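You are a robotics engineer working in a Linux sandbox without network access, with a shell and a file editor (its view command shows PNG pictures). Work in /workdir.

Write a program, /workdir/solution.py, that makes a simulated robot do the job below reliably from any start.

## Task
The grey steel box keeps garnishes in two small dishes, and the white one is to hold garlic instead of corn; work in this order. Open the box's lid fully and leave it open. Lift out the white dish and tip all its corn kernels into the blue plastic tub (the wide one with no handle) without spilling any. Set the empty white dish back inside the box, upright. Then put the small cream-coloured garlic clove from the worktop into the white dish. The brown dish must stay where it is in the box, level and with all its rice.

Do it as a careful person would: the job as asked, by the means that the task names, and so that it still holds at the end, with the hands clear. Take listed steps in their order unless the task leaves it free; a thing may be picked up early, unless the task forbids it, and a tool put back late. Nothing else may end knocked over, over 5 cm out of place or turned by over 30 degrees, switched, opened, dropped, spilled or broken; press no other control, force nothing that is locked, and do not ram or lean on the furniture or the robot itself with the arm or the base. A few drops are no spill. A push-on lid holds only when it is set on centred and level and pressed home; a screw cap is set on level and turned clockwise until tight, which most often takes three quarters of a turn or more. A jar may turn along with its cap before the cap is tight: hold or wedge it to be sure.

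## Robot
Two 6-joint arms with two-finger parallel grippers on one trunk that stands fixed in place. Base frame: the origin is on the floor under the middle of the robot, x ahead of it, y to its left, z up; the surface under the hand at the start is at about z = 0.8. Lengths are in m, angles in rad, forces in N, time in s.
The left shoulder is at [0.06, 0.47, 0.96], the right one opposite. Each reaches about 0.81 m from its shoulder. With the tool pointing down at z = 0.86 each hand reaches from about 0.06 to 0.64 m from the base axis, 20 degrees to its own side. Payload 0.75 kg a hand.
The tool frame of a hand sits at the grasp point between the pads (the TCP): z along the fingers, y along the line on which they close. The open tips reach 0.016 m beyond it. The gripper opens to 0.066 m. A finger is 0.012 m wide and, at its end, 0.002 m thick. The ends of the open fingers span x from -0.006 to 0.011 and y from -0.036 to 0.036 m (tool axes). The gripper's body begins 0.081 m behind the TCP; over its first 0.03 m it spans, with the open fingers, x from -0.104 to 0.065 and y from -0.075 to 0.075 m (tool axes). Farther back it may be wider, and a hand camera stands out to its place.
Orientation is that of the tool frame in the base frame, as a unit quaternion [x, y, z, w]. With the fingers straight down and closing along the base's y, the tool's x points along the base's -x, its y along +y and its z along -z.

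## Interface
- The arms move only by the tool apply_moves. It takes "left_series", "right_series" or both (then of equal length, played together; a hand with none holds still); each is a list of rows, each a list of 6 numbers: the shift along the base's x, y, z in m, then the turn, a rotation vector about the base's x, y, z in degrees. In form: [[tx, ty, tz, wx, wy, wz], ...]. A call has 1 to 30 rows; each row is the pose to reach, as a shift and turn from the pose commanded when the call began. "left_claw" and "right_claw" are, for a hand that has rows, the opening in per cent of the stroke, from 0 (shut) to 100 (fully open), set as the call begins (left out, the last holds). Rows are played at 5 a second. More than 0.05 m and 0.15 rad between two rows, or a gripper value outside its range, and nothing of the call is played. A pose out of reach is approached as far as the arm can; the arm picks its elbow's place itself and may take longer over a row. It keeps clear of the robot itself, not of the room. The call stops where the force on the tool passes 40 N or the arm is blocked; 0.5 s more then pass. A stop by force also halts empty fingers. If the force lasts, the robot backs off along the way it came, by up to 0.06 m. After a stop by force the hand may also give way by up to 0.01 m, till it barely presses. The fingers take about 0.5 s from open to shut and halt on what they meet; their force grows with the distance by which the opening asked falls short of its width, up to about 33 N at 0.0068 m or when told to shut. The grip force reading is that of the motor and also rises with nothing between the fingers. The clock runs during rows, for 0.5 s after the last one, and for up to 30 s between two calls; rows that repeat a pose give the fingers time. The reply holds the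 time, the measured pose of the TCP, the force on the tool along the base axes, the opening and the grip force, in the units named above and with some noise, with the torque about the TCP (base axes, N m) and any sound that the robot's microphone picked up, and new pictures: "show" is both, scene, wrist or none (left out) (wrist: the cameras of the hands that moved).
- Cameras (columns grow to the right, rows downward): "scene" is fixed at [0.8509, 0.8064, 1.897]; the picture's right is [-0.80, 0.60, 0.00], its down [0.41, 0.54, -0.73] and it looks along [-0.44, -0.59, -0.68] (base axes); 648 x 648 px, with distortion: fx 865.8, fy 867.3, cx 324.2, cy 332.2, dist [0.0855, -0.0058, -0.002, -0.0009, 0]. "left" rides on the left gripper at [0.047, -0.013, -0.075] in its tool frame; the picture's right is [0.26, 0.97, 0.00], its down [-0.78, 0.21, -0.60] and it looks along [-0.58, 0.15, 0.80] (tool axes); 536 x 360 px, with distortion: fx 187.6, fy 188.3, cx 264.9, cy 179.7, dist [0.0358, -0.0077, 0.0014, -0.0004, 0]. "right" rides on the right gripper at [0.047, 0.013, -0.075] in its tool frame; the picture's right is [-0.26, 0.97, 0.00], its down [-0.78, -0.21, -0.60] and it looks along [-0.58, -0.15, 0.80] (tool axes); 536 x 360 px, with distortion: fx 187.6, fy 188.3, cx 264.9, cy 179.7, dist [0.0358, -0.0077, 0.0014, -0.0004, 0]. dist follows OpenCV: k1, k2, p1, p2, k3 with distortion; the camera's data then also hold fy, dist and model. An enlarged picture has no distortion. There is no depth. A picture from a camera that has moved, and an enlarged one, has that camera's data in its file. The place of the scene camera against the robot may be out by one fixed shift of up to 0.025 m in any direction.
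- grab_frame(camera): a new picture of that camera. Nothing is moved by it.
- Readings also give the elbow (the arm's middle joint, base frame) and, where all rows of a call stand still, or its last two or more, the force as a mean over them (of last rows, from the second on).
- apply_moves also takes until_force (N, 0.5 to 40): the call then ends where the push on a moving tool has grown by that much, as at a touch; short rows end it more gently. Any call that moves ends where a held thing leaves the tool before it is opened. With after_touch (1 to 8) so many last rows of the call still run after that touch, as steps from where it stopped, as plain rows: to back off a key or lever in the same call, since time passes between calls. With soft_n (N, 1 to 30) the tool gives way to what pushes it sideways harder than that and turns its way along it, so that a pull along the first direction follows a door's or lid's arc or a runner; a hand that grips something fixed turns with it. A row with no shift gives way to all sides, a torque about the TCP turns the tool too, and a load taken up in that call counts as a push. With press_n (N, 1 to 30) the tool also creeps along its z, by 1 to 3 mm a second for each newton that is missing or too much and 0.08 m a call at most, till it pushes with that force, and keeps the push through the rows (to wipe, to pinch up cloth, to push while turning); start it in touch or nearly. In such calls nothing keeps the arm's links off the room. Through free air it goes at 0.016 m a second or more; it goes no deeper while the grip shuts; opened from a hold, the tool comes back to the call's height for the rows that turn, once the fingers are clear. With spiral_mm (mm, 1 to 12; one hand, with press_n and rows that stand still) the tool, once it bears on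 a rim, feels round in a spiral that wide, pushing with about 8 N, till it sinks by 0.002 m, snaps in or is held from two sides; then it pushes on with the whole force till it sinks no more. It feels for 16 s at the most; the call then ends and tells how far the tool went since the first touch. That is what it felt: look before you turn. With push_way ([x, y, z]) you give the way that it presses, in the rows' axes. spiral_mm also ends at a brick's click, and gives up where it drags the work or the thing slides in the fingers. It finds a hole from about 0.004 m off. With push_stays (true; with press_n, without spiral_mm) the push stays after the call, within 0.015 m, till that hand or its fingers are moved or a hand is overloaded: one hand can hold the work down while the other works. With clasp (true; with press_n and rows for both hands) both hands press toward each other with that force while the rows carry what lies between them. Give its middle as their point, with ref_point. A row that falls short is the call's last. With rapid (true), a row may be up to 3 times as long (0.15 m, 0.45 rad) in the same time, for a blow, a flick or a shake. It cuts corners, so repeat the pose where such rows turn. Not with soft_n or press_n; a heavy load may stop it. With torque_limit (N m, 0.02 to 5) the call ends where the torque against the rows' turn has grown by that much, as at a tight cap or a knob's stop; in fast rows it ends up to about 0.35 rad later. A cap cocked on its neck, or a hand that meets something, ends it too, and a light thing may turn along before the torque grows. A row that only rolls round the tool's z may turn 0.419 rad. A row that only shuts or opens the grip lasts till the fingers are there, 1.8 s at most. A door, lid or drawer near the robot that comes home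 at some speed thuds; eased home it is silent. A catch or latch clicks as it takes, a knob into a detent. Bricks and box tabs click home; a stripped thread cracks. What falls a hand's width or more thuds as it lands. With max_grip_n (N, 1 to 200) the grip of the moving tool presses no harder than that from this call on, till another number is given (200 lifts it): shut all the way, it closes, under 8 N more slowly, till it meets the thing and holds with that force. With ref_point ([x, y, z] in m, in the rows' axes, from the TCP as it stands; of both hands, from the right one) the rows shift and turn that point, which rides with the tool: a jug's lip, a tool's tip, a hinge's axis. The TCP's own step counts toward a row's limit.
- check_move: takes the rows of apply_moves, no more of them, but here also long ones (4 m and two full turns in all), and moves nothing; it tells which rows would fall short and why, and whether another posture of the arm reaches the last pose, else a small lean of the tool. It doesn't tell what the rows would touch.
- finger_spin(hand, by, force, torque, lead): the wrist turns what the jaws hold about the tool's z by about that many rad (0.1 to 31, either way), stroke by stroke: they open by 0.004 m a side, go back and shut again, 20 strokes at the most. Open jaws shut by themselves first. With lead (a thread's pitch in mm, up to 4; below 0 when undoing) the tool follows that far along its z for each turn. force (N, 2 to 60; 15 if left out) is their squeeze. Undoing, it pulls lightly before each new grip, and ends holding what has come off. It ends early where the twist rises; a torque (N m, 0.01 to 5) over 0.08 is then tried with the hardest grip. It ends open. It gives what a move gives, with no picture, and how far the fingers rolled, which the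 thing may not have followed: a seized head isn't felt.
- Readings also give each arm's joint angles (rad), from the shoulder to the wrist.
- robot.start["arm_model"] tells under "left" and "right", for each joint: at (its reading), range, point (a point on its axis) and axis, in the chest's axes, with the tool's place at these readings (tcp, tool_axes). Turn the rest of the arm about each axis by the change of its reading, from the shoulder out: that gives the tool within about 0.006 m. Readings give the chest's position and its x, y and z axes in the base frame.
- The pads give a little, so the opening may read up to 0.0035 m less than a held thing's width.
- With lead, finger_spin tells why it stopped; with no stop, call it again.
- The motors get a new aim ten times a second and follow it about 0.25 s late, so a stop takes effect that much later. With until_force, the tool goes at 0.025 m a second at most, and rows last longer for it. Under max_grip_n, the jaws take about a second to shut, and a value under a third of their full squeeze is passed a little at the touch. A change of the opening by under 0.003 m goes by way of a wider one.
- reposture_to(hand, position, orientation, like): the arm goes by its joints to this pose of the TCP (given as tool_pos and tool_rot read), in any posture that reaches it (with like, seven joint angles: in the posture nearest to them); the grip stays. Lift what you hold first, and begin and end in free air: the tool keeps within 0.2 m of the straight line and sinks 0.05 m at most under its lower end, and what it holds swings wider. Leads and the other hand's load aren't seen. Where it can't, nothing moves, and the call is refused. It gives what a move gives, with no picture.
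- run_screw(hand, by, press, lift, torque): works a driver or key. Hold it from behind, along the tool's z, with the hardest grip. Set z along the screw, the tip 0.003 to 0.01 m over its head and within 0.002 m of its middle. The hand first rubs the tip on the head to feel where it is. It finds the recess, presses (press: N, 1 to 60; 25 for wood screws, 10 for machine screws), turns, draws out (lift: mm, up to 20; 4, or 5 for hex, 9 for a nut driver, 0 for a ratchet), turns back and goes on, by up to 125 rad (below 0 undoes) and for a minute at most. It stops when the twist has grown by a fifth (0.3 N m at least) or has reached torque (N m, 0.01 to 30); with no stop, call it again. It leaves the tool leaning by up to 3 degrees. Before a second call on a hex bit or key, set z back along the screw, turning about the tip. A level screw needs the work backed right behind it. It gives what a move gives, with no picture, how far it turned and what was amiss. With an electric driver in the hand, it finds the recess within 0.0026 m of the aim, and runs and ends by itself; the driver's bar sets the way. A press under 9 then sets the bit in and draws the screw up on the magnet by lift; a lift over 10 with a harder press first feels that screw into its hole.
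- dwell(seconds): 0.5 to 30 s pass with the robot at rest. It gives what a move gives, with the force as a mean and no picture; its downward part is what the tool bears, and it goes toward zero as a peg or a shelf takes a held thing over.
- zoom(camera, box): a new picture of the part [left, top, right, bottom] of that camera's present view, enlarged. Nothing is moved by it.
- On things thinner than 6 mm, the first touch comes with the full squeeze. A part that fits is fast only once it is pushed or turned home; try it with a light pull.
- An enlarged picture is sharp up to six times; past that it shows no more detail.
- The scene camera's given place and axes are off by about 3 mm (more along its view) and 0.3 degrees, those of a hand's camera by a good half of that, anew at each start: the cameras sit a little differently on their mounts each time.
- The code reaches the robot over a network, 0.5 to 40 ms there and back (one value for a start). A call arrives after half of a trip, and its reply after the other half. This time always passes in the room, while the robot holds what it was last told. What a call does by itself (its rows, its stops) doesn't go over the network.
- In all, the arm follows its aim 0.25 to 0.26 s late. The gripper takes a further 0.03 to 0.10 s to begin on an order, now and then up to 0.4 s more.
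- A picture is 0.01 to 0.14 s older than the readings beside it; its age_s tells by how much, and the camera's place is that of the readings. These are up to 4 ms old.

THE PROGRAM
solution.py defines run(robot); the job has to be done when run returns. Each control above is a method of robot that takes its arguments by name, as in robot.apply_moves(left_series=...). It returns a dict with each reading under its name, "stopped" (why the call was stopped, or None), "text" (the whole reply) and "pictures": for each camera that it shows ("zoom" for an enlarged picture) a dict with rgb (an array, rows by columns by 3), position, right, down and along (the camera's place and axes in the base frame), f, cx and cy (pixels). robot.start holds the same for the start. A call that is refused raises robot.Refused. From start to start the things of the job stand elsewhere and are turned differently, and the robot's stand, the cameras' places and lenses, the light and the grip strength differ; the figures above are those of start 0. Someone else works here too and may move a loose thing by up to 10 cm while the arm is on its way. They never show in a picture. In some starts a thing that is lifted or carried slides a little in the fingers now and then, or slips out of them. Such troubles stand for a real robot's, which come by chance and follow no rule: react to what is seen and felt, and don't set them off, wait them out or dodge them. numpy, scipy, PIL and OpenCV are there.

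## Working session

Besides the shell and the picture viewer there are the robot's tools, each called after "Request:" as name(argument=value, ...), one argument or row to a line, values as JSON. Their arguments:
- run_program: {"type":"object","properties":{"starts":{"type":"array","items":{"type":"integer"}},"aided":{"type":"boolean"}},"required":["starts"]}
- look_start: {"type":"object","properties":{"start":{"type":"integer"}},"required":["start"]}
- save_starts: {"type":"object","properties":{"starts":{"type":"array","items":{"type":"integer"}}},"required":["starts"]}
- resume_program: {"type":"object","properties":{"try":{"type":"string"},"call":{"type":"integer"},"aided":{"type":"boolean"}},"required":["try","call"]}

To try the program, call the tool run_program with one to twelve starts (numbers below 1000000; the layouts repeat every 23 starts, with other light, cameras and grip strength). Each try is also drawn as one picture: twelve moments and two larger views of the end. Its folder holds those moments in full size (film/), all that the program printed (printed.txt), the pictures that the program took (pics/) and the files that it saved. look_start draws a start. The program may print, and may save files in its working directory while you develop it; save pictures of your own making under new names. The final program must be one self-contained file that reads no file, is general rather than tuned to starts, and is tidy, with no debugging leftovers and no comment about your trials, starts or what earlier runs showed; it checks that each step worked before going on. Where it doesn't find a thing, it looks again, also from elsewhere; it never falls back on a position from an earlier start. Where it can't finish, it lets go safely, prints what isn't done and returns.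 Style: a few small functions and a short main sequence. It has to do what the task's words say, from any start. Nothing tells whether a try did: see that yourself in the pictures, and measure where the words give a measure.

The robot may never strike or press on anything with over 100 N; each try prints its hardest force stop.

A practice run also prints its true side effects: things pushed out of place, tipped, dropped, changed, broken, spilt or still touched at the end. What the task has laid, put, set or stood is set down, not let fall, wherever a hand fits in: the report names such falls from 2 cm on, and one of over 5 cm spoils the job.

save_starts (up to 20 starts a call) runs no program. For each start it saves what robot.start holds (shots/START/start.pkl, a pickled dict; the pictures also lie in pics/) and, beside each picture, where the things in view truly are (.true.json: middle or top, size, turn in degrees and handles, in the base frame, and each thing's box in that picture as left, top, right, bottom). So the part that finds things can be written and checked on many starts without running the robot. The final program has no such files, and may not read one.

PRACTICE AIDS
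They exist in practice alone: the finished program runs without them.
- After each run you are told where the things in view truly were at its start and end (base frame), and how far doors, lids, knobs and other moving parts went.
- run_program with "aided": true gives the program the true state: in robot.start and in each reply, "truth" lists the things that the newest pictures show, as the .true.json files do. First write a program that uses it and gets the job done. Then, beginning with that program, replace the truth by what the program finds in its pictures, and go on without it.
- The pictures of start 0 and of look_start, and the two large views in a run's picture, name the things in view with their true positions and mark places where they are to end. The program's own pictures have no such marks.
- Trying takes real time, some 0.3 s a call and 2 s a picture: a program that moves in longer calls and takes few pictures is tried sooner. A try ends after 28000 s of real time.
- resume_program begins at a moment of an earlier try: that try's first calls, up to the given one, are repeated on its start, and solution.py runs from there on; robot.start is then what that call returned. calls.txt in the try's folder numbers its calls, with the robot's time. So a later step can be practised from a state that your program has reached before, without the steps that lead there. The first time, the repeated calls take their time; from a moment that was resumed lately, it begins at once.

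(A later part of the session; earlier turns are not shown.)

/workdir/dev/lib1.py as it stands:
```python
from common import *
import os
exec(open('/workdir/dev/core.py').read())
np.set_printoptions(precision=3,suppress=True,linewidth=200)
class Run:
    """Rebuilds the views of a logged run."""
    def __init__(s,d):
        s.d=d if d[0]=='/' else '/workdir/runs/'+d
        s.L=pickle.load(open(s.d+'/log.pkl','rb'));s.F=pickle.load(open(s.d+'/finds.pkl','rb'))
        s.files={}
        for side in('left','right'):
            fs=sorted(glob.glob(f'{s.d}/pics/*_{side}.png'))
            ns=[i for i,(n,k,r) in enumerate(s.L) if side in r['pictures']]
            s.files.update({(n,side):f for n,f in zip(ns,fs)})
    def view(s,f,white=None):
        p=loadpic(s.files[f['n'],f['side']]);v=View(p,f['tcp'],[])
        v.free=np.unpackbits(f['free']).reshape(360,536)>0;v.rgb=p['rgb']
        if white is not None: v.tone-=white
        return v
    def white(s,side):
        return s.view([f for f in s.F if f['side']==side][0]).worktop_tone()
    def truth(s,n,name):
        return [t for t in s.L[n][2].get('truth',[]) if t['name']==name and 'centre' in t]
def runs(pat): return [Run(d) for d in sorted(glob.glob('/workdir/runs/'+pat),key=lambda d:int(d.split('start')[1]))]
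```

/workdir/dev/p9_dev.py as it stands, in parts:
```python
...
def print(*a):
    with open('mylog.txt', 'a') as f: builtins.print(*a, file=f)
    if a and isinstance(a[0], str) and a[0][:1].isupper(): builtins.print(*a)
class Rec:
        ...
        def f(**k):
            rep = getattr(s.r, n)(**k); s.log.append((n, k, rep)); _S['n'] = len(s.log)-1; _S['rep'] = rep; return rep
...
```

```bash
cd /workdir; cat dev/p3_job.py; cat dev/p9_dev.py
```

```text
# ---------------------------------------------------------------- the lid

def on_lid(box, point, angle):
    """Where a point, given in the box's frame with the lid shut, is with the lid opened by the angle."""
    return in_box(box, HINGE + about("y", angle).apply(point - HINGE))


def at_handle(box, angle):
    return drawn_back(np.r_[on_lid(box, HANDLE, angle), 90 + box[3], 25, 0], 0.004)


def under_lid(box, angle):
    return np.r_[on_lid(box, HINGE + [-0.14, 0.08, 0], angle), box[3] - 28, 57, 0]


def take_handle(hand, box):
    """Grip the lid's handle. Returns the box's place as this hand sees it."""
    seen = hand.search(BOX, box, 0.12, 0.22)
    seen = hand.home_in(BOX, seen, shifted(at_handle(seen, 0), -seen[:3]), distances=[0.08])
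    if norm(seen[:2] - box[:2]) > 0.035:
        raise Failure("the box is no longer where it was")
    hand.move(drawn_back(at_handle(seen, 0), 0.04), opening=0.04)
    hand.glide(at_handle(seen, 0))
    hand.grip(0, force=15)
    if not 0.002 < hand.width < 0.014:
        raise Failure("the lid's handle was missed")
    return seen


def open_lid(left, right, job):
    """The right hand raises the lid by its handle, then the left one swings it over from beneath."""
    job.box = left.search(BOX, left.search(BOX, [0.43, -0.1], 0.16, 0.24), 0.04, 0.2)
    left.park()
    box = take_handle(right, job.box)
    arc = [at_handle(box, angle) for angle in range(0, 49, 4)]
    approach = [shifted(under_lid(job.box, 30), shift) for shift in ([-0.08, 0.06, 0.1], [-0.05, 0.02, 0.01], [0, 0, 0])]
    right.move(*arc[1:])
    if right.width < 0.002:
        raise Failure("the lid's handle slipped out")
    left.move(*approach[:2], opening=0)
    left.move(approach[2], under_lid(job.box, 36), step=0.015)
    right.grip(0.025)
    right.move(shifted(right.pose, [0.01, -0.02, 0.05]))
    right.park()
    left.move(*[under_lid(job.box, angle) for angle in np.linspace(36, 91, 16)[1:]])
    left.move(shifted(left.pose, [-0.12, 0.04, 0.04]), opening=FULL_OPENING)
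    corn = left.search(CORN, in_box(job.box, [0, 0.03, 0]), (0.06, 0.11), 0.19)
    job.to_middle = about("z", job.box[3]).apply([0, np.sign(job.box[1] - corn[1]) * DISH_OFF_MIDDLE, 0])
    note_home(job, left.search(DISH, corn, 0.024, 0.17))


def note_home(job, dish):
    """Take the white dish's place as its own, and place the box and the brown dish by it."""
    job.dish = job.home = dish
    job.box = np.r_[dish[:3] + job.to_middle - up(BOX_FLOOR), job.box[3]]
    job.brown_dish = dish[:3] + 2 * job.to_middle


# ---------------------------------------------------------------- the corn

def best_of(options, what):
    """The entry with the highest merit among (merit, entry) pairs."""
    if not options:
        raise Failure(f"{what} is out of reach")
    return max(options, key=lambda option: option[0])[1]


def plan_pinch(hand, job):
    """A pose, relative to the dish's foot, with one finger inside the rim and the other outside."""
    toward = bearing(job.dish[:3] - hand.shoulder)
    body = gripper(PINCH_OPENING)
    options = []
    for side, lean, veer in product(range(156, 200, 8), range(12, 36, 3), (-15, 0, 15, 30)):
        rim = PINCH_RADIUS * direction(side) + up(DISH_HEIGHT + PINCH_ABOVE_RIM)
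        offset = np.r_[rim, toward + veer, lean, toward + veer - side + 270]
        pose = shifted(offset, job.dish[:3])
        if hand.reaches(pose, raised(pose, 0.05)):
            room = clearance([pose], body, job.box, [(TUB, job.tub)])
            outward_lean = -lean * np.cos(np.radians(toward + veer - side))
            options.append((min(room, job.pinch_room) - 0.0004 * abs(outward_lean - DISH_WALL_SLOPE), offset))
    return best_of(options, DISH.name)


def take_dish(hand, job):
    """Grip the dish by its rim. Returns the hand's pose relative to the dish's foot."""
    offset = plan_pinch(hand, job)
    job.dish = hand.home_in(DISH, job.dish, offset, PINCH_OPENING)
    if hand.glide(shifted(offset, job.dish[:3])) > 0.005:
        job.pinch_room += 0.005
        raise Failure("the fingers did not get down to the dish")
    hand.grip(0)
    if not THINNEST_GRIP < hand.width < 0.014:
        raise Failure("the dish's rim was missed")
    offset = np.r_[hand.position - job.dish[:3], offset[3:]]
    hand.load = orientation(offset).inv().apply(DISH.shape * [1.15, 1.15, 1] - offset[:3])
    return offset


def set_dish_down(hand, offset, job):
    pose = shifted(offset, job.home[:3])
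    hand.move(raised(pose, CARRY), step=0.02)
    hand.look()
    hand.move(raised(pose, 0.08), step=0.02)
    hand.glide(raised(pose, -0.003), way=up(-1))
    hand.grip(PINCH_OPENING)
    hand.load = None
    hand.move(drawn_back(hand.pose, LIFT), step=0.015)
    job.dish = job.home


def pouring_poses(offset, tub, heading):
    """Poses that tip the held dish about its far lip over the middle of the tub."""
    lip = orientation(offset).inv().apply(DISH_RADIUS * direction(offset[3]) + up(DISH_HEIGHT) - offset[:3])
    poses = []
    for tip, ahead, height in POUR:
        pose = np.r_[tub[:3] + ahead * direction(heading) + up(TUB_HEIGHT + height), heading, offset[4] - tip, offset[5]]
        poses.append(shifted(pose, -orientation(pose).apply(lip)))
    return poses


def plan_pour(hand, offset, job):
    """The direction in which the dish is tipped with the most room."""
    straight = offset[5] + bearing(job.tub[:3] - hand.shoulder)
    body = gripper(0.004)
    options = []
    for heading in straight + np.arange(-160, 161, 5):
        poses = pouring_poses(offset, job.tub, heading)
        if hand.reaches(*poses):
            way = path([hand.pose, poses[0]], 0.02)[::2]
            room = min(clearance(path(poses, 0.03), body, job.box, [(TUB, job.tub)]),
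                       clearance(way, np.vstack([body, hand.load]), job.box, [(TUB, job.tub)]))
            options.append((min(room, 0.025) - 0.00005 * abs(heading - hand.pose[3]), heading))
    return best_of(options, TUB.name)


def tub_stays(hand, job):
    """Look at the tub again, and tell whether it still stands where it did."""
    seen = hand.look().find(TUB, job.tub, 0.12)
    if seen is None:
        raise Failure("the tub is no longer where it was")
    moved, job.tub = norm(seen[:2] - job.tub[:2]), seen
    return moved < 0.02


def pour(hand, offset, job):
    for _ in range(4):
        heading = plan_pour(hand, offset, job)
        beside = 0.05 * direction(bearing(-offset) + heading - offset[3]) + up(0.015)
        hand.move(shifted(pouring_poses(offset, job.tub, heading)[0], beside), step=0.02)
        if tub_stays(hand, job):
            break
    poses = pouring_poses(offset, job.tub, heading)
    hand.move(*poses[:3], step=0.02)
    hand.look().find(TUB, job.tub, 0.12)
    hand.move(poses[3], step=0.005)
    hand.robot.grab_frame(camera='scene')
    hand.move(*[poses[3] + [0, 0, 0, 0, swing, 0] for swing in (0, 6, 0, 6, 0, 0, 0)])
    hand.look()
    hand.move(*poses[2::-1])


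def holds_corn(hand, job):
    job.dish = hand.search(DISH, job.dish, 0.036, 0.15)
    return hand.look().yellow_area(job.dish) > 15e-6


def empty_dish(left, right, job):
    job.tub = left.search(TUB, [0.4, 0.22], 0.2, 0.22)
    if not holds_corn(left, job):
        return
    offset = take_dish(left, job)
    note_home(job, job.dish)
    try:
        left.move(raised(left.pose, CARRY), step=0.012)
        pour(left, offset, job)
    finally:
        if left.load is not None:
            set_dish_down(left, offset, job)
    if holds_corn(left, job):
        raise Failure("corn is left in the white dish")


# ---------------------------------------------------------------- the garlic

def reach_options(hand, point, opening, box, vessels):
    """Poses with the fingers' pads at a point, as (merit, pose): roomy, upright and with level fingertips."""
    toward = bearing(point - hand.shoulder)
    body = gripper(opening)
    options = []
    for lean, veer, spin in product((0, 10, 20, 30, 40), range(-60, 90, 30), range(-120, 150, 30)):
        pose = np.r_[point, toward + veer, lean, veer + spin]
        pose = shifted(pose, -orientation(pose).apply(PADS))
        if (lean or not veer) and hand.reaches(pose, raised(pose, 0.05)):
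            slant = abs(orientation(pose).apply([0, 1, 0])[2])
            room = clearance([pose], body, box, vessels)
            options.append((min(room, 0.016) - 0.0002 * lean - 0.03 * slant - 0.00001 * abs(spin), pose))
    return options


def plan_garlic(hands, garlic, job):
    """The hand that best takes the garlic and brings it into the dish, and its two poses relative to them."""
    vessels = [(TUB, job.tub), (DISH, job.brown_dish), (DISH, job.dish)]
    options = []
    for hand in hands:
        picks = reach_options(hand, garlic[:3] + up(GARLIC_MIDDLE), GARLIC_OPENING, job.box, vessels)
        drops = reach_options(hand, job.dish[:3] + up(DISH_BOTTOM + GARLIC_MIDDLE), 0.026, job.box, vessels[:2])
        if picks and drops:
            pick, drop = (max(found, key=lambda option: option[0]) for found in (picks, drops))
            options.append((2 * pick[0] + drop[0], (hand, shifted(pick[1], -garlic[:3]), shifted(drop[1], -job.dish[:3]))))
    return best_of(options, GARLIC.name)


def take_garlic(hand, garlic, pick):
    """Feel for the worktop with the garlic between the open fingers, see that it lies right, and lift it."""
    thing = GARLIC
    for _ in range(TRIES):
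        garlic = hand.home_in(thing, garlic, pick, GARLIC_OPENING)
        hand.glide(drawn_back(shifted(pick, garlic[:3]), -0.01))
        thing = GARLIC._replace(foot=hand.fingertips())
        garlic = hand.look().find(thing, garlic, 0.018)
        if garlic is None:
            raise Failure("the garlic is no longer where it was")
        astray = hand.rotation.inv().apply(garlic[:3] + up(GARLIC_MIDDLE) - hand.position) - PADS
        print('astray', astray * 1000, thing.foot)
        if abs(astray[0]) < 0.004 and abs(astray[1]) < 0.007:
            break
        hand.move(drawn_back(hand.pose, LIFT))
    else:
        raise Failure("the fingers did not get round the garlic")
    hand.grip(0, force=7)
    if not 0.008 < hand.width < 0.026:
        raise Failure("the garlic was missed")
    hand.load = GARLIC.shape
    hand.move(drawn_back(hand.pose, LIFT), step=0.015)


def garlic_in_dish(hand, job):
    job.dish = hand.search(DISH, job.dish, 0.036, 0.15)
    return hand.look().find(GARLIC._replace(foot=job.dish[2] + DISH_BOTTOM), job.dish, 0.024) is not None


def add_garlic(left, right, job):
    def in_the_open(spot):
        return all(norm(spot[:2] - place[:2]) > radius
                   for place, radius in ((job.tub, 0.055), (job.dish, 0.04), (job.brown_dish, 0.045)))

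    garlic = left.search(GARLIC, [0.34, 0.05], (0.13, 0.33), 0.25, allowed=in_the_open)
    hand, pick, drop = plan_garlic((left, right), garlic, job)
    if hand is right:
        left.park()
    garlic = hand.search(GARLIC, garlic, 0.03, 0.15, allowed=in_the_open)
    take_garlic(hand, garlic, pick)
    job.dish = hand.home_in(DISH, job.dish, drop)
    hand.glide(shifted(drop, job.dish[:3]))
    hand.grip(hand.width + 0.01)
    hand.load = None
    hand.move(drawn_back(hand.pose, LIFT), step=0.015)
    if not garlic_in_dish(hand, job):
        raise Failure("the garlic is not in the white dish")


# ---------------------------------------------------------------- the job

def withdraw(*hands):
    for hand in hands:
        with suppress(Failure):
            hand.grip(max(hand.width + 0.012, 0.02) if hand.width < 0.05 else FULL_OPENING)
            hand.load = None
            hand.park()


def run(robot):
    hands = Hand(robot, "left"), Hand(robot, "right")
    job = SimpleNamespace(pinch_room=0.011)
    steps = [(open_lid, "open the lid"), (empty_dish, "empty the white dish into the tub"),
             (add_garlic, "put the garlic into the white dish")]
    withdraw(*hands)
    for number, (step, _) in enumerate(steps):
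        for _ in range(TRIES):
            try:
                step(*hands, job)
                break
            except Failure as failure:
                print(f"Trouble: {failure}")
                withdraw(*hands)
        else:
            print("Not done:", "; ".join(name for _, name in steps[number:]))
            return
    withdraw(*hands)


# ================= dev wrapper
import pickle, builtins, traceback
np.set_printoptions(precision=4, suppress=True, linewidth=200)
def print(*a):
    with open('mylog.txt', 'a') as f: builtins.print(*a, file=f)
    if a and isinstance(a[0], str) and a[0][:1].isupper(): builtins.print(*a)
class Rec:
    def __init__(s, robot):
        s.r = robot; s.log = [('start', {}, robot.start)]; s.start = robot.start; s.Refused = robot.Refused
    def __getattr__(s, n):
        def f(**k):
            rep = getattr(s.r, n)(**k); s.log.append((n, k, rep)); _S['n'] = len(s.log)-1; _S['rep'] = rep; return rep
        return f
    def save(s):
        out = []
        for n, k, rep in s.log:
            rep = dict(rep); rep['pictures'] = {c: {a: b for a, b in p.items() if a != 'rgb'} for c, p in (rep.get('pictures') or {}).items()}
            out.append((n, k, rep))
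        pickle.dump(out, open('log.pkl', 'wb')); pickle.dump(_S['finds'], open('finds.pkl', 'wb'))
_S = {'n': 0, 'finds': []}
_run, _move, _find, _look = run, Hand.move, View.find, Hand.look
def _m(s, *p, **k):
    try: return _move(s, *p, **k)
    finally:
        r = _S['rep']
        print(_S['n'], s.side[0], 't%.0f' % r['t'], 'to', np.round(p[-1][:3], 4), np.round(p[-1][3:]), 'err', ((s.position-p[-1][:3])*1000).round(1), 'F', np.round(r[s.side+'_ft_force']), 'w', s.width, r['stopped'] or '', 'REACH '+r['text'].split('out of reach')[1][:150] if 'out of reach' in r['text'] else '')
def _l(s):
    v = _look(s); v.n = _S['n']; v.white = s.white; v.side = s.side; v.truth = _S['rep'].get('truth'); v.last = None
    v.im = (np.exp(v.tone+s.white)-4).clip(0, 255).astype(np.uint8); v.im[~v.free] //= 2
    cv2.imwrite('v%03d.jpg' % v.n, v.im[:240, :, ::-1]); return v
def _f(v, thing, near, within, *a, **k):
    v.last = None; r = _find(v, thing, near, within, *a, **k)
    if v.last: cv2.polylines(v.im, [cv2.convexHull(np.int32(np.clip(v.pixels(v.last[2]), -3000, 3000)*16))], True, (0, 255, 0) if r is not None else (255, 0, 0), 1, cv2.LINE_AA, 4)
    cv2.imwrite('v%03d.jpg' % v.n, v.im[:240, :, ::-1])
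    nm = {'the box': 'cash box', 'the tub': 'plastic tub', 'the garlic': 'garlic clove'}.get(thing.name, 'dip dish')
    T = [np.r_[t['centre'][:2], t['foot_top_z'][0]] for t in (v.truth or []) if t['name'] == nm and 'centre' in t]
    e = None if r is None or not T else (min((r[:3]-t for t in T), key=norm)*1000).round(1)
    print('  see', v.n, v.side[0], thing.name, r, 'vs truth', e, v.last and np.round([v.last[0], *(v.last[1] or (0,0))], 2).tolist())
    _S['finds'].append(dict(n=v.n, thing=thing.name, near=near, within=within, r=r, white=v.white, free=np.packbits(v.free), tcp=v.tcp, side=v.side))
    return r
_best, _ya = best_of, View.yellow_area
def best_of(options, what):
    if options: m = max(options, key=lambda o: o[0]); print('best', what, round(m[0]*1000, 1), [np.round(x, 3) for x in m[1][1:]] if isinstance(m[1], tuple) else np.round(m[1], 3))
    return _best(options, what)
def _y(v, d):
    a = _ya(v, d); print('yellow', round(a*1e6)); return a
View.yellow_area = _y
_glide, _grip, _play = Hand.glide, Hand.grip, Hand.play
def _p(s, rows, **k):
    p0 = s.pose[:3]-s.position
    r = _play(s, rows, **k); _S.setdefault('steps', []).append(((s.position-rows[-1][:3]+p0)*1000).round().astype(int).tolist())
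    if r[1]: print('Stop', _S['n'], r[1][:62]) if 0 else print('stop', _S['n'], r[1][:70])
    return r
def _g(s, pose, **k):
    _S['steps'] = []; r = _glide(s, pose, **k)
    print(_S['n'], s.side[0], 'glide', np.round(pose[:3], 4), 'err', ((s.position-pose[:3])*1000).round(1), 'w', s.width, str(_S['steps']).replace(' ', '').replace('],[', ' ')); return r
def _gr(s, o, **k):
    p = s.position; _grip(s, o, **k); print(_S['n'], s.side[0], 'grip', round(o, 3), 'w', s.width, 'moved', ((s.position-p)*1000).round(1))
Hand.glide, Hand.grip, Hand.play = _g, _gr, _p
np.set_printoptions(legacy="1.25")
Hand.move, View.find, Hand.look = _m, _f, _l
def run(robot):
    robot = Rec(robot)
    try: _run(robot)
    except Exception: builtins.print(traceback.format_exc()[-700:])
    finally: robot.save()
```

```bash
cd /workdir; ls; ls -d */ | head; cat dev/lg.sh; cat dev/sum.py; cat dev/tr.py; cat dev/t6.py; ls tries 2>/dev/null | tail -20
```

```text
dev
pics
runs
shots
solution.py
start0
tab.py
dev/
pics/
runs/
shots/
start0/
# lg.sh run pattern after [before]
grep -m1 -B${4:-0} -A$3 "$2" /workdir/runs/$1/mylog.txt | sed -e 's/  */ /g; s/\[ /[/g; s/ \]/]/g; s/the //; s/vs truth/e/; s/0\.\([0-9]\)/.\1/g' | cut -c1-170
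import sys,glob,re
# sum.py run-prefix : compact summary of dev logs
for d in sorted(glob.glob(f'/workdir/runs/{sys.argv[1]}_start*'),key=lambda d:int(d.split('start')[1])):
    L=open(d+'/mylog.txt').read().split('\n');o=[]
    for l in L:
        m=re.match(r'  see (\d+) (\w) the (?:white )?(\w+) (.*) vs truth (.*?) (\[[^\[]*\]|None)$',l)
        if m:
            e=m.group(5);c=m.group(6).strip('[]').split(',')[0]
            o.append(f"{m.group(3)[0]}{m.group(2)}"+('✗' if m.group(4)=='None' else '' if e=='None' else '(%s)'%','.join('%.0f'%float(x) for x in e.strip('[]').split()))+c[1:])
        elif l[:1].isupper() or l.startswith('yellow') or 'REACH' in l: o.append('<'+l[:60]+'>')
    print(d.split('/')[-1],' '.join(o))
import sys,pickle,numpy as np,glob
# tr.py runglob name [name..]: calls at which a thing's true place changed (mm)
for d in sorted(glob.glob(f'/workdir/runs/{sys.argv[1]}'),key=lambda d:int(d.split('start')[1])):
  L=pickle.load(open(d+'/log.pkl','rb'))
  for name in sys.argv[2:]:
    last=None;o=[]
    for i,(n,k,r) in enumerate(L):
        T=[t for t in r.get('truth',[]) if t['name']==name]
        if not T: continue
        C=lambda t:t.get('centre') or t.get('top')
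        if name=='dip dish': T=[t for t in T if 'white' in str(t)] or T
        t=max(T,key=lambda t:C(t)[1]);c=np.r_[C(t),t.get('tilt',0)/1000]
        if last is None or abs(c-last).max()>.0025: o.append(f"{i}:{(c*1000).round().astype(int).tolist()}");last=c
    print(d.split('/')[-1],name,' '.join(o).replace(', ',','))
from lib1 import *
import sys
for R in runs(sys.argv[1]):
    F=[(norm(r[s+'_ft_force']),i,s[0]) for i,(n,k,r) in enumerate(R.L) for s in('left','right') if s+'_ft_force' in r]
    print(R.d[-7:],[(round(a),b,c) for a,b,c in sorted(F)[-4:]],[(i,r['stopped'][:70]) for i,(n,k,r) in enumerate(R.L) if r.get('stopped')])
```

```bash
cd /workdir; for s in 8 16; do echo == $s; grep -n "glide\|stop\|astray\|Trouble" runs/015_start$s/mylog.txt | sed -e 's/  */ /g; s/\[ /[/g; s/ \]/]/g' | cut -c1-260; done
```

```text
== 8
15:22 r glide [0.3931 -0.1234 0.9031] err [1.4 1.4 0.3] w 0.0401 [[0,0,-1 0,0,0 0,-1,0 -1,0,0 0,-1,-1 -2,-1,-2 -2,-2,-2 1,1,0]]
37:50 l glide [0.3841 -0.0499 0.8842] err [0.4 -1. -0.4] w 0.0172 [[-2,3,-2 0,-1,0 1,-1,4 0,0,0 0,0,-1 -1,1,0 -1,1,-3 0,-1,0]]
39:58 l glide [0.3897 -0.0595 0.8424] err [1.1 0.4 0.1] w 0.0172 [[-2,0,1 -1,0,-1 0,-1,0 0,0,0 0,0,1 1,1,-2 1,0,0]]
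52:81 l glide [0.3912 -0.0606 0.8412] err [-0.7 1.3 16.6] w 0.0023 [[0,0,-2 1,-1,-3 -1,2,-13 0,0,12 1,-2,3 -1,1,-8 -1,1,-3 0,0,5 -1,1,-4]]
70:105 r glide [0.2426 0.0952 0.8576] err [0.1 0.1 -0.1] w 0.0394 [[0,0,0 -2,1,0 -2,1,0 0,1,0 0,-1,-2 0,-1,-2 0,-1,-2 0,0,0]]
72:stop 112 stopped in row 1 (right hand): the force on the tool passed its limit 
73:113 r glide [0.2488 0.097 0.8065] err [2.1 5.8 19.2] w 0.0379 [[1,2,6 -1,1,0 0,-1,-1 0,-2,-2 -1,0,2 -1,-1,5 -1,3,7]]
75:astray [11.4285 -4.3415 0.0626] 0.8081600113667746
79:122 r glide [0.2387 0.0961 0.8657] err [-0.5 0.1 24.1] w 0.0401 [[-3,1,0 -1,-1,0 1,0,4 0,1,5 0,-1,-2]]
81:133 r glide [0.2481 0.0976 0.8144] err [-1.6 -0.4 3.7] w 0.041 [[1,0,1 -1,1,6 0,0,0 -1,0,0 0,0,1 0,0,0 0,0,-1 -1,-1,-2 -1,-1,1 -2,0,4]]
83:Trouble: the garlic is no longer where it was
99:153 r glide [0.2749 0.0281 0.8576] err [1. 0.5 33.8] w 0.0399 [[-2,-2,-17 0,-2,-1 0,0,9 0,1,-5]]
101:164 r glide [0.2736 0.0294 0.8056] err [0. 0.4 10.9] w 0.0398 [[3,1,8 1,1,5 -1,0,4 0,1,5 -1,0,0 0,0,0 -1,1,0 0,0,2 1,1,5 -1,-1,-9]]
103:astray [1.7526 5.4424 2.7997] 0.7995971767709024
108:178 r glide [0.4256 -0.0598 0.866] err [0.1 0.2 0.2] w 0.0156 [[-1,0,0 1,0,1 0,-1,0 0,-1,0 1,0,0 1,0,-1 -1,0,-1 0,0,1 0,0,0]]
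110:187 r glide [0.4263 -0.0586 0.8235] err [-0.1 0.2 3.3] w 0.0156 [[0,0,1 0,1,0 0,0,0 0,0,0 0,0,0 0,-1,0 0,0,3 0,0,3]]
== 16
15:22 r glide [0.3912 -0.1222 0.9067] err [-0.5 -0.5 -0.8] w 0.0399 [[0,0,-1 0,0,0 0,1,0 0,1,0 0,0,0 0,0,-1 0,0,0 0,0,-1]]
37:50 l glide [0.3803 -0.0312 0.8777] err [0.7 -1.3 0.8] w 0.0167 [[-3,2,1 1,2,-1 2,1,0 0,0,0 0,0,0 0,-1,0 0,0,0 1,-1,1]]
39:58 l glide [0.3883 -0.046 0.8396] err [-1. 1.3 -2.6] w 0.0167 [[-2,1,-1 -1,1,-1 1,-1,1 1,0,2 1,0,2 0,0,-1 -1,1,-3]]
52:84 l glide [0.3879 -0.0469 0.8356] err [1.5 -2.1 6.6] w 0.0021 [[0,1,-2 0,1,1 0,0,-1 0,-1,2 -1,-1,-1 -1,0,-1 -2,1,-3 -1,1,-2 0,0,1 0,0,4 2,-2,6 -3,3,-11]]
66:104 l glide [0.2894 -0.0754 0.8555] err [-0.2 0. 0.1] w 0.0399 [[-4,-1,0 0,2,-2 -1,3,-5 0,-1,-1 0,0,1 1,1,0 0,0,0 0,0,0]]
68:Trouble: the garlic is no longer where it was
85:124 r glide [0.2763 -0.0296 0.8578] err [3.7 3.6 23.7] w 0.0398 [[-2,-3,-4 2,0,0 3,3,5 -3,-2,-5]]
87:134 r glide [0.2766 -0.0284 0.8058] err [-0.5 0.2 10.9] w 0.0398 [[3,1,5 1,0,0 1,0,0 0,0,0 -1,0,-1 -1,0,1 -1,0,1 -1,0,5 1,0,-7]]
89:astray [-0.7485 -1.0902 0.6556] 0.8003601234841807
94:143 r glide [0.4229 -0.0733 0.8696] err [-0.4 -1.5 23.5] w 0.0153 [[0,-1,-14 0,-1,-4 0,-1,5 0,1,-5]]
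96:153 r glide [0.4242 -0.0722 0.8284] err [-0.4 0.6 1.1] w 0.0152 [[0,-1,13 3,2,6 1,0,-1 0,-1,0 0,-1,0 0,0,-1 0,1,1 0,0,0 0,1,1]]
```

```bash
cd /workdir; python - <<'E'
import pickle,numpy as np
L=pickle.load(open('runs/013_start16/log.pkl','rb'))
np.set_printoptions(precision=3,suppress=True,linewidth=200)
for i,(n,k,r) in enumerate(L):
    if r.get('stopped') or 'left the tool' in r.get('text',''):
        for j in range(i-6,i+2):
            n,k,r=L[j]
            if n=='apply_moves':
                s=np.array(k.get('left_series',[[0]*6]))
                print(j,n,len(s),s[-1],r['t'],r['left_tool_pos'],r['left_grip_width'],r['left_gripper_force'],r['left_ft_force'],r['stopped'])
        print(L[i][2]['text'][:900])
        break
E
cat runs/013_start16/printed.txt | tail -20; ls runs/013_start16
```

```text
47 apply_moves 13 [  0.012  -0.035   0.016 -60.855 -22.839  -0.   ] 94.4 [0.433, 0.1652, 0.9838] 0.0019 32.8 [15.3, -7.6, -5.4] None
48 apply_moves 13 [ -0.021   0.056  -0.02  -39.322 -14.757   0.   ] 97.5 [0.411, 0.2197, 0.9796] 0.0019 33.2 [2.9, -1.8, 6.1] None
50 apply_moves 7 [ 0.  0.  0. -0.  0.  0.] 99.5 [0.4095, 0.2241, 0.9771] 0.0019 32.3 [-8.7, 3.0, 7.7] None
51 apply_moves 15 [  0.036  -0.095  -0.009 100.177  37.596  -0.   ] 103.0 [0.4463, 0.1295, 0.9659] 0.0021 33.3 [-18.7, 16.4, -7.6] None
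52 apply_moves 21 [  -0.046   -0.147   -0.      11.695  -16.708 -150.033] 107.4 [0.4081, 0.0067, 0.9597] 0.0 26.2 [-9.6, 12.9, -6.6] stopped in row 20 (left hand): the held thing left the tool; the commanded pose is now the measured one
53 apply_moves 5 [ 0.     0.     0.    -0.665 -1.828  3.695] 108.9 [0.4116, 0.0083, 0.9499] 0.0199 0.0 [17.5, -24.2, 4.3] None
t: 107.4
left_tool_pos: [0.4081, 0.0067, 0.9597]
left_tool_rot: [0.79, 0.607, 0.055, 0.07]
left_ft_force: [-9.6, 12.9, -6.6]
left_wrist_torque: [-0.28, -0.09, -0.01]
left_grip_width: 0.0
left_gripper_force: 26.2
left_joint angles: [0.967, 0.782, 0.0, 0.705, -0.117, 1.522, -0.867]
left_elbow: [0.2044, 0.2616, 1.1289]
right_tool_pos: [0.2995, -0.3814, 1.1018]
right_tool_rot: [-0.175, 0.985, 0.008, -0.003]
right_ft_force: [4.4, 1.8, 6.3]
right_wrist_torque: [-0.13, 0.37, 0.01]
right_grip_width: 0.0254
right_gripper_force: 0.1
right_joint angles: [0.34, -0.332, 0.0, 1.773, 0.017, 1.705, -0.009]
right_elbow: [0.0216, -0.484, 1.2613]
left joints allow a turn about the tool's z of: [2.094, -3.84]
chest position: [-0.0, 0.0001, 0.9599]
chest axes: [[1.0, 0.0, 0.0], [0.0, 1.0, 0.0], [0.0, 0.0, 1.0]]
stopped in row 20 (left hand): the held thing left the tool; the commanded pose is now the measure
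Trouble: the left hand was stopped (stopped in row 20 (left hand): the held thing left the tool; the commanded pose is now the measured one)
Trouble: the dish's rim was missed
Trouble: the dish's rim was missed
Not done: empty the white dish into the tub; put the garlic into the white dish
calls.txt
film
film.png
finds.pkl
log.pkl
mylog.txt
pics
printed.txt
solution.py
v006.jpg
v008.jpg
v011.jpg
v014.jpg
v027.jpg
v029.jpg
v031.jpg
v033.jpg
v037.jpg
v039.jpg
v046.jpg
v059.jpg
v061.jpg
v065.jpg
v067.jpg
v078.jpg
v080.jpg
v083.jpg
v086.jpg
```

```bash
cd /workdir; cat dev/lib1.py dev/t2.py; python - <<'E'
import pickle,glob,numpy as np
np.set_printoptions(precision=0,suppress=True,linewidth=200)
for d in sorted(glob.glob('runs/01[345]_start*')):
    F=pickle.load(open(d+'/finds.pkl','rb'))
    D=[f for f in F if f['thing']=='the white dish' and f['r'] is not None]
    if not D: continue
    h=D[0]['r']
    print(d[5:],' '.join(f"{f['side'][0]}{(f['r'][2]-.804)*1000:.0f}/{np.linalg.norm(f['r'][:2]-h[:2])*1000:.0f}" for f in D if f['tcp'][2]>.93))
E
```

```text
from common import *
import os
exec(open('/workdir/dev/core.py').read())
np.set_printoptions(precision=3,suppress=True,linewidth=200)
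class Run:
    """Rebuilds the views of a logged run."""
    def __init__(s,d):
        s.d=d if d[0]=='/' else '/workdir/runs/'+d
        s.L=pickle.load(open(s.d+'/log.pkl','rb'));s.F=pickle.load(open(s.d+'/finds.pkl','rb'))
        s.files={}
        for side in('left','right'):
            fs=sorted(glob.glob(f'{s.d}/pics/*_{side}.png'))
            ns=[i for i,(n,k,r) in enumerate(s.L) if side in r['pictures']]
            s.files.update({(n,side):f for n,f in zip(ns,fs)})
    def view(s,f,white=None):
        p=loadpic(s.files[f['n'],f['side']]);v=View(p,f['tcp'],[])
        v.free=np.unpackbits(f['free']).reshape(360,536)>0;v.rgb=p['rgb']
        if white is not None: v.tone-=white
        return v
    def white(s,side):
        return s.view([f for f in s.F if f['side']==side][0]).worktop_tone()
    def truth(s,n,name):
        return [t for t in s.L[n][2].get('truth',[]) if t['name']==name and 'centre' in t]
def runs(pat): return [Run(d) for d in sorted(glob.glob('/workdir/runs/'+pat),key=lambda d:int(d.split('start')[1]))]
from lib1 import *
import sys,builtins
class Fake:
    def __init__(s,st): s.start=st
out=[]
def print(*a): out.append(a)
for s in range(23):
    T=truth(s);L=Hand(Fake(start(s)),'left');R=Hand(Fake(start(s)),'right')
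    g=lambda n:np.r_[T[n]['centre'][:2],.8,0]
    job=SimpleNamespace(pinch_room=.011,box=g('cash box'),tub=g('plastic tub'));job.dish=job.box+[0,.058,.008,0];job.other_dish=job.box+[0,-.058,.004,0]
    line=f'{s} box{(job.box[:2]*100).round().astype(int)} tub{(job.tub[:2]*100).round().astype(int)}'
    try:
        o=plan_pinch(L,job);line+=f' | side {bearing(o)%360:.0f} {o[3:].round().astype(int)} room {clearance([shifted(o,job.dish[:3])],gripper(PINCH_OPENING),job.box,[(TUB,job.tub)])*1000:.0f}'
        L.pose=raised(shifted(o,job.dish[:3]),CARRY);L.load=orientation(o).inv().apply(DISH.shape*[1.15,1.15,1]-o[:3])
        h=plan_pour(L,o,job);line+=f' pour {h:.0f} {clearance(pouring_poses(o,job.tub,h),gripper(.004),job.box,[(TUB,job.tub)])*1000:.0f}'
    except Failure as e: line+=str(e)
    builtins.print(line)
013_start10 l9/0 l10/1 l9/10 r6/14
013_start15 l1/0 l0/1 l-0/6 r4/12
013_start16 l2/0 l4/3 l-23/23 l-24/20
013_start2 l7/0 l7/1 l6/6 r1/10
013_start20 l6/0 l4/1 l3/2 l3/3
013_start22 l5/0 l4/1 l3/13 l4/12
013_start7 l3/0 l4/0 l2/6 r4/4
014_start11 l4/0 l4/1 l4/5 l4/8
014_start12 l6/0 l5/1 l5/32 l5/36
014_start13 l4/0 l3/0 l3/1 r4/1
014_start14 l3/0 l3/1 l2/5 r3/7
014_start16 l3/0 l3/1 l3/16 l2/32
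014_start17 l1/0 l1/1 l1/8 l1/8
014_start3 l-2/0 l-1/1 l-2/9 r1/12
014_start4 l3/0 l3/1 l3/6 r0/4
014_start5 l-0/0 l-1/0 l-2/1 l-2/5
014_start6 l3/0 l3/1 l2/2 r4/15
014_start8 l4/0 l6/0 l4/4
014_start9 l9/0 l8/3 l8/6 l8/14
015_start12 l5/0 l5/0 l5/13 r-0/17
015_start16 l2/0 l4/2 l3/3 r4/21
015_start4 l3/0 l3/1 l2/1 r2/13
015_start8 l6/0 l5/1 l5/7 r1/9
```

```bash
cd /workdir; cat dev/show.py; ls runs/015_start4/*.jpg | xargs -n1 basename | tr '\n' ' '; cd runs/015_start4; python /workdir/dev/show.py /tmp/a.png 3 0.8 $(ls v*.jpg | sed -n '5,16p')
```

```text
import sys
from common import *
# show.py out cols scale files...
ims=[cv2.imread(f)[:,:,::-1].copy() for f in sys.argv[4:]]
for i,f in zip(ims,sys.argv[4:]): cv2.putText(i,f.split('/')[-1][:-4],(4,16),0,.55,(0,255,0),1,cv2.LINE_AA)
sheet(ims,int(sys.argv[2]),sys.argv[1],float(sys.argv[3]))
v006.jpg v008.jpg v011.jpg v013.jpg v033.jpg v035.jpg v037.jpg v039.jpg v040.jpg v042.jpg v051.jpg v062.jpg v064.jpg v068.jpg v071.jpg v088.jpg v089.jpg v091.jpg v095.jpg v097.jpg v102.jpg v112.jpg v116.jpg v125.jpg v137.jpg v138.jpg 
```

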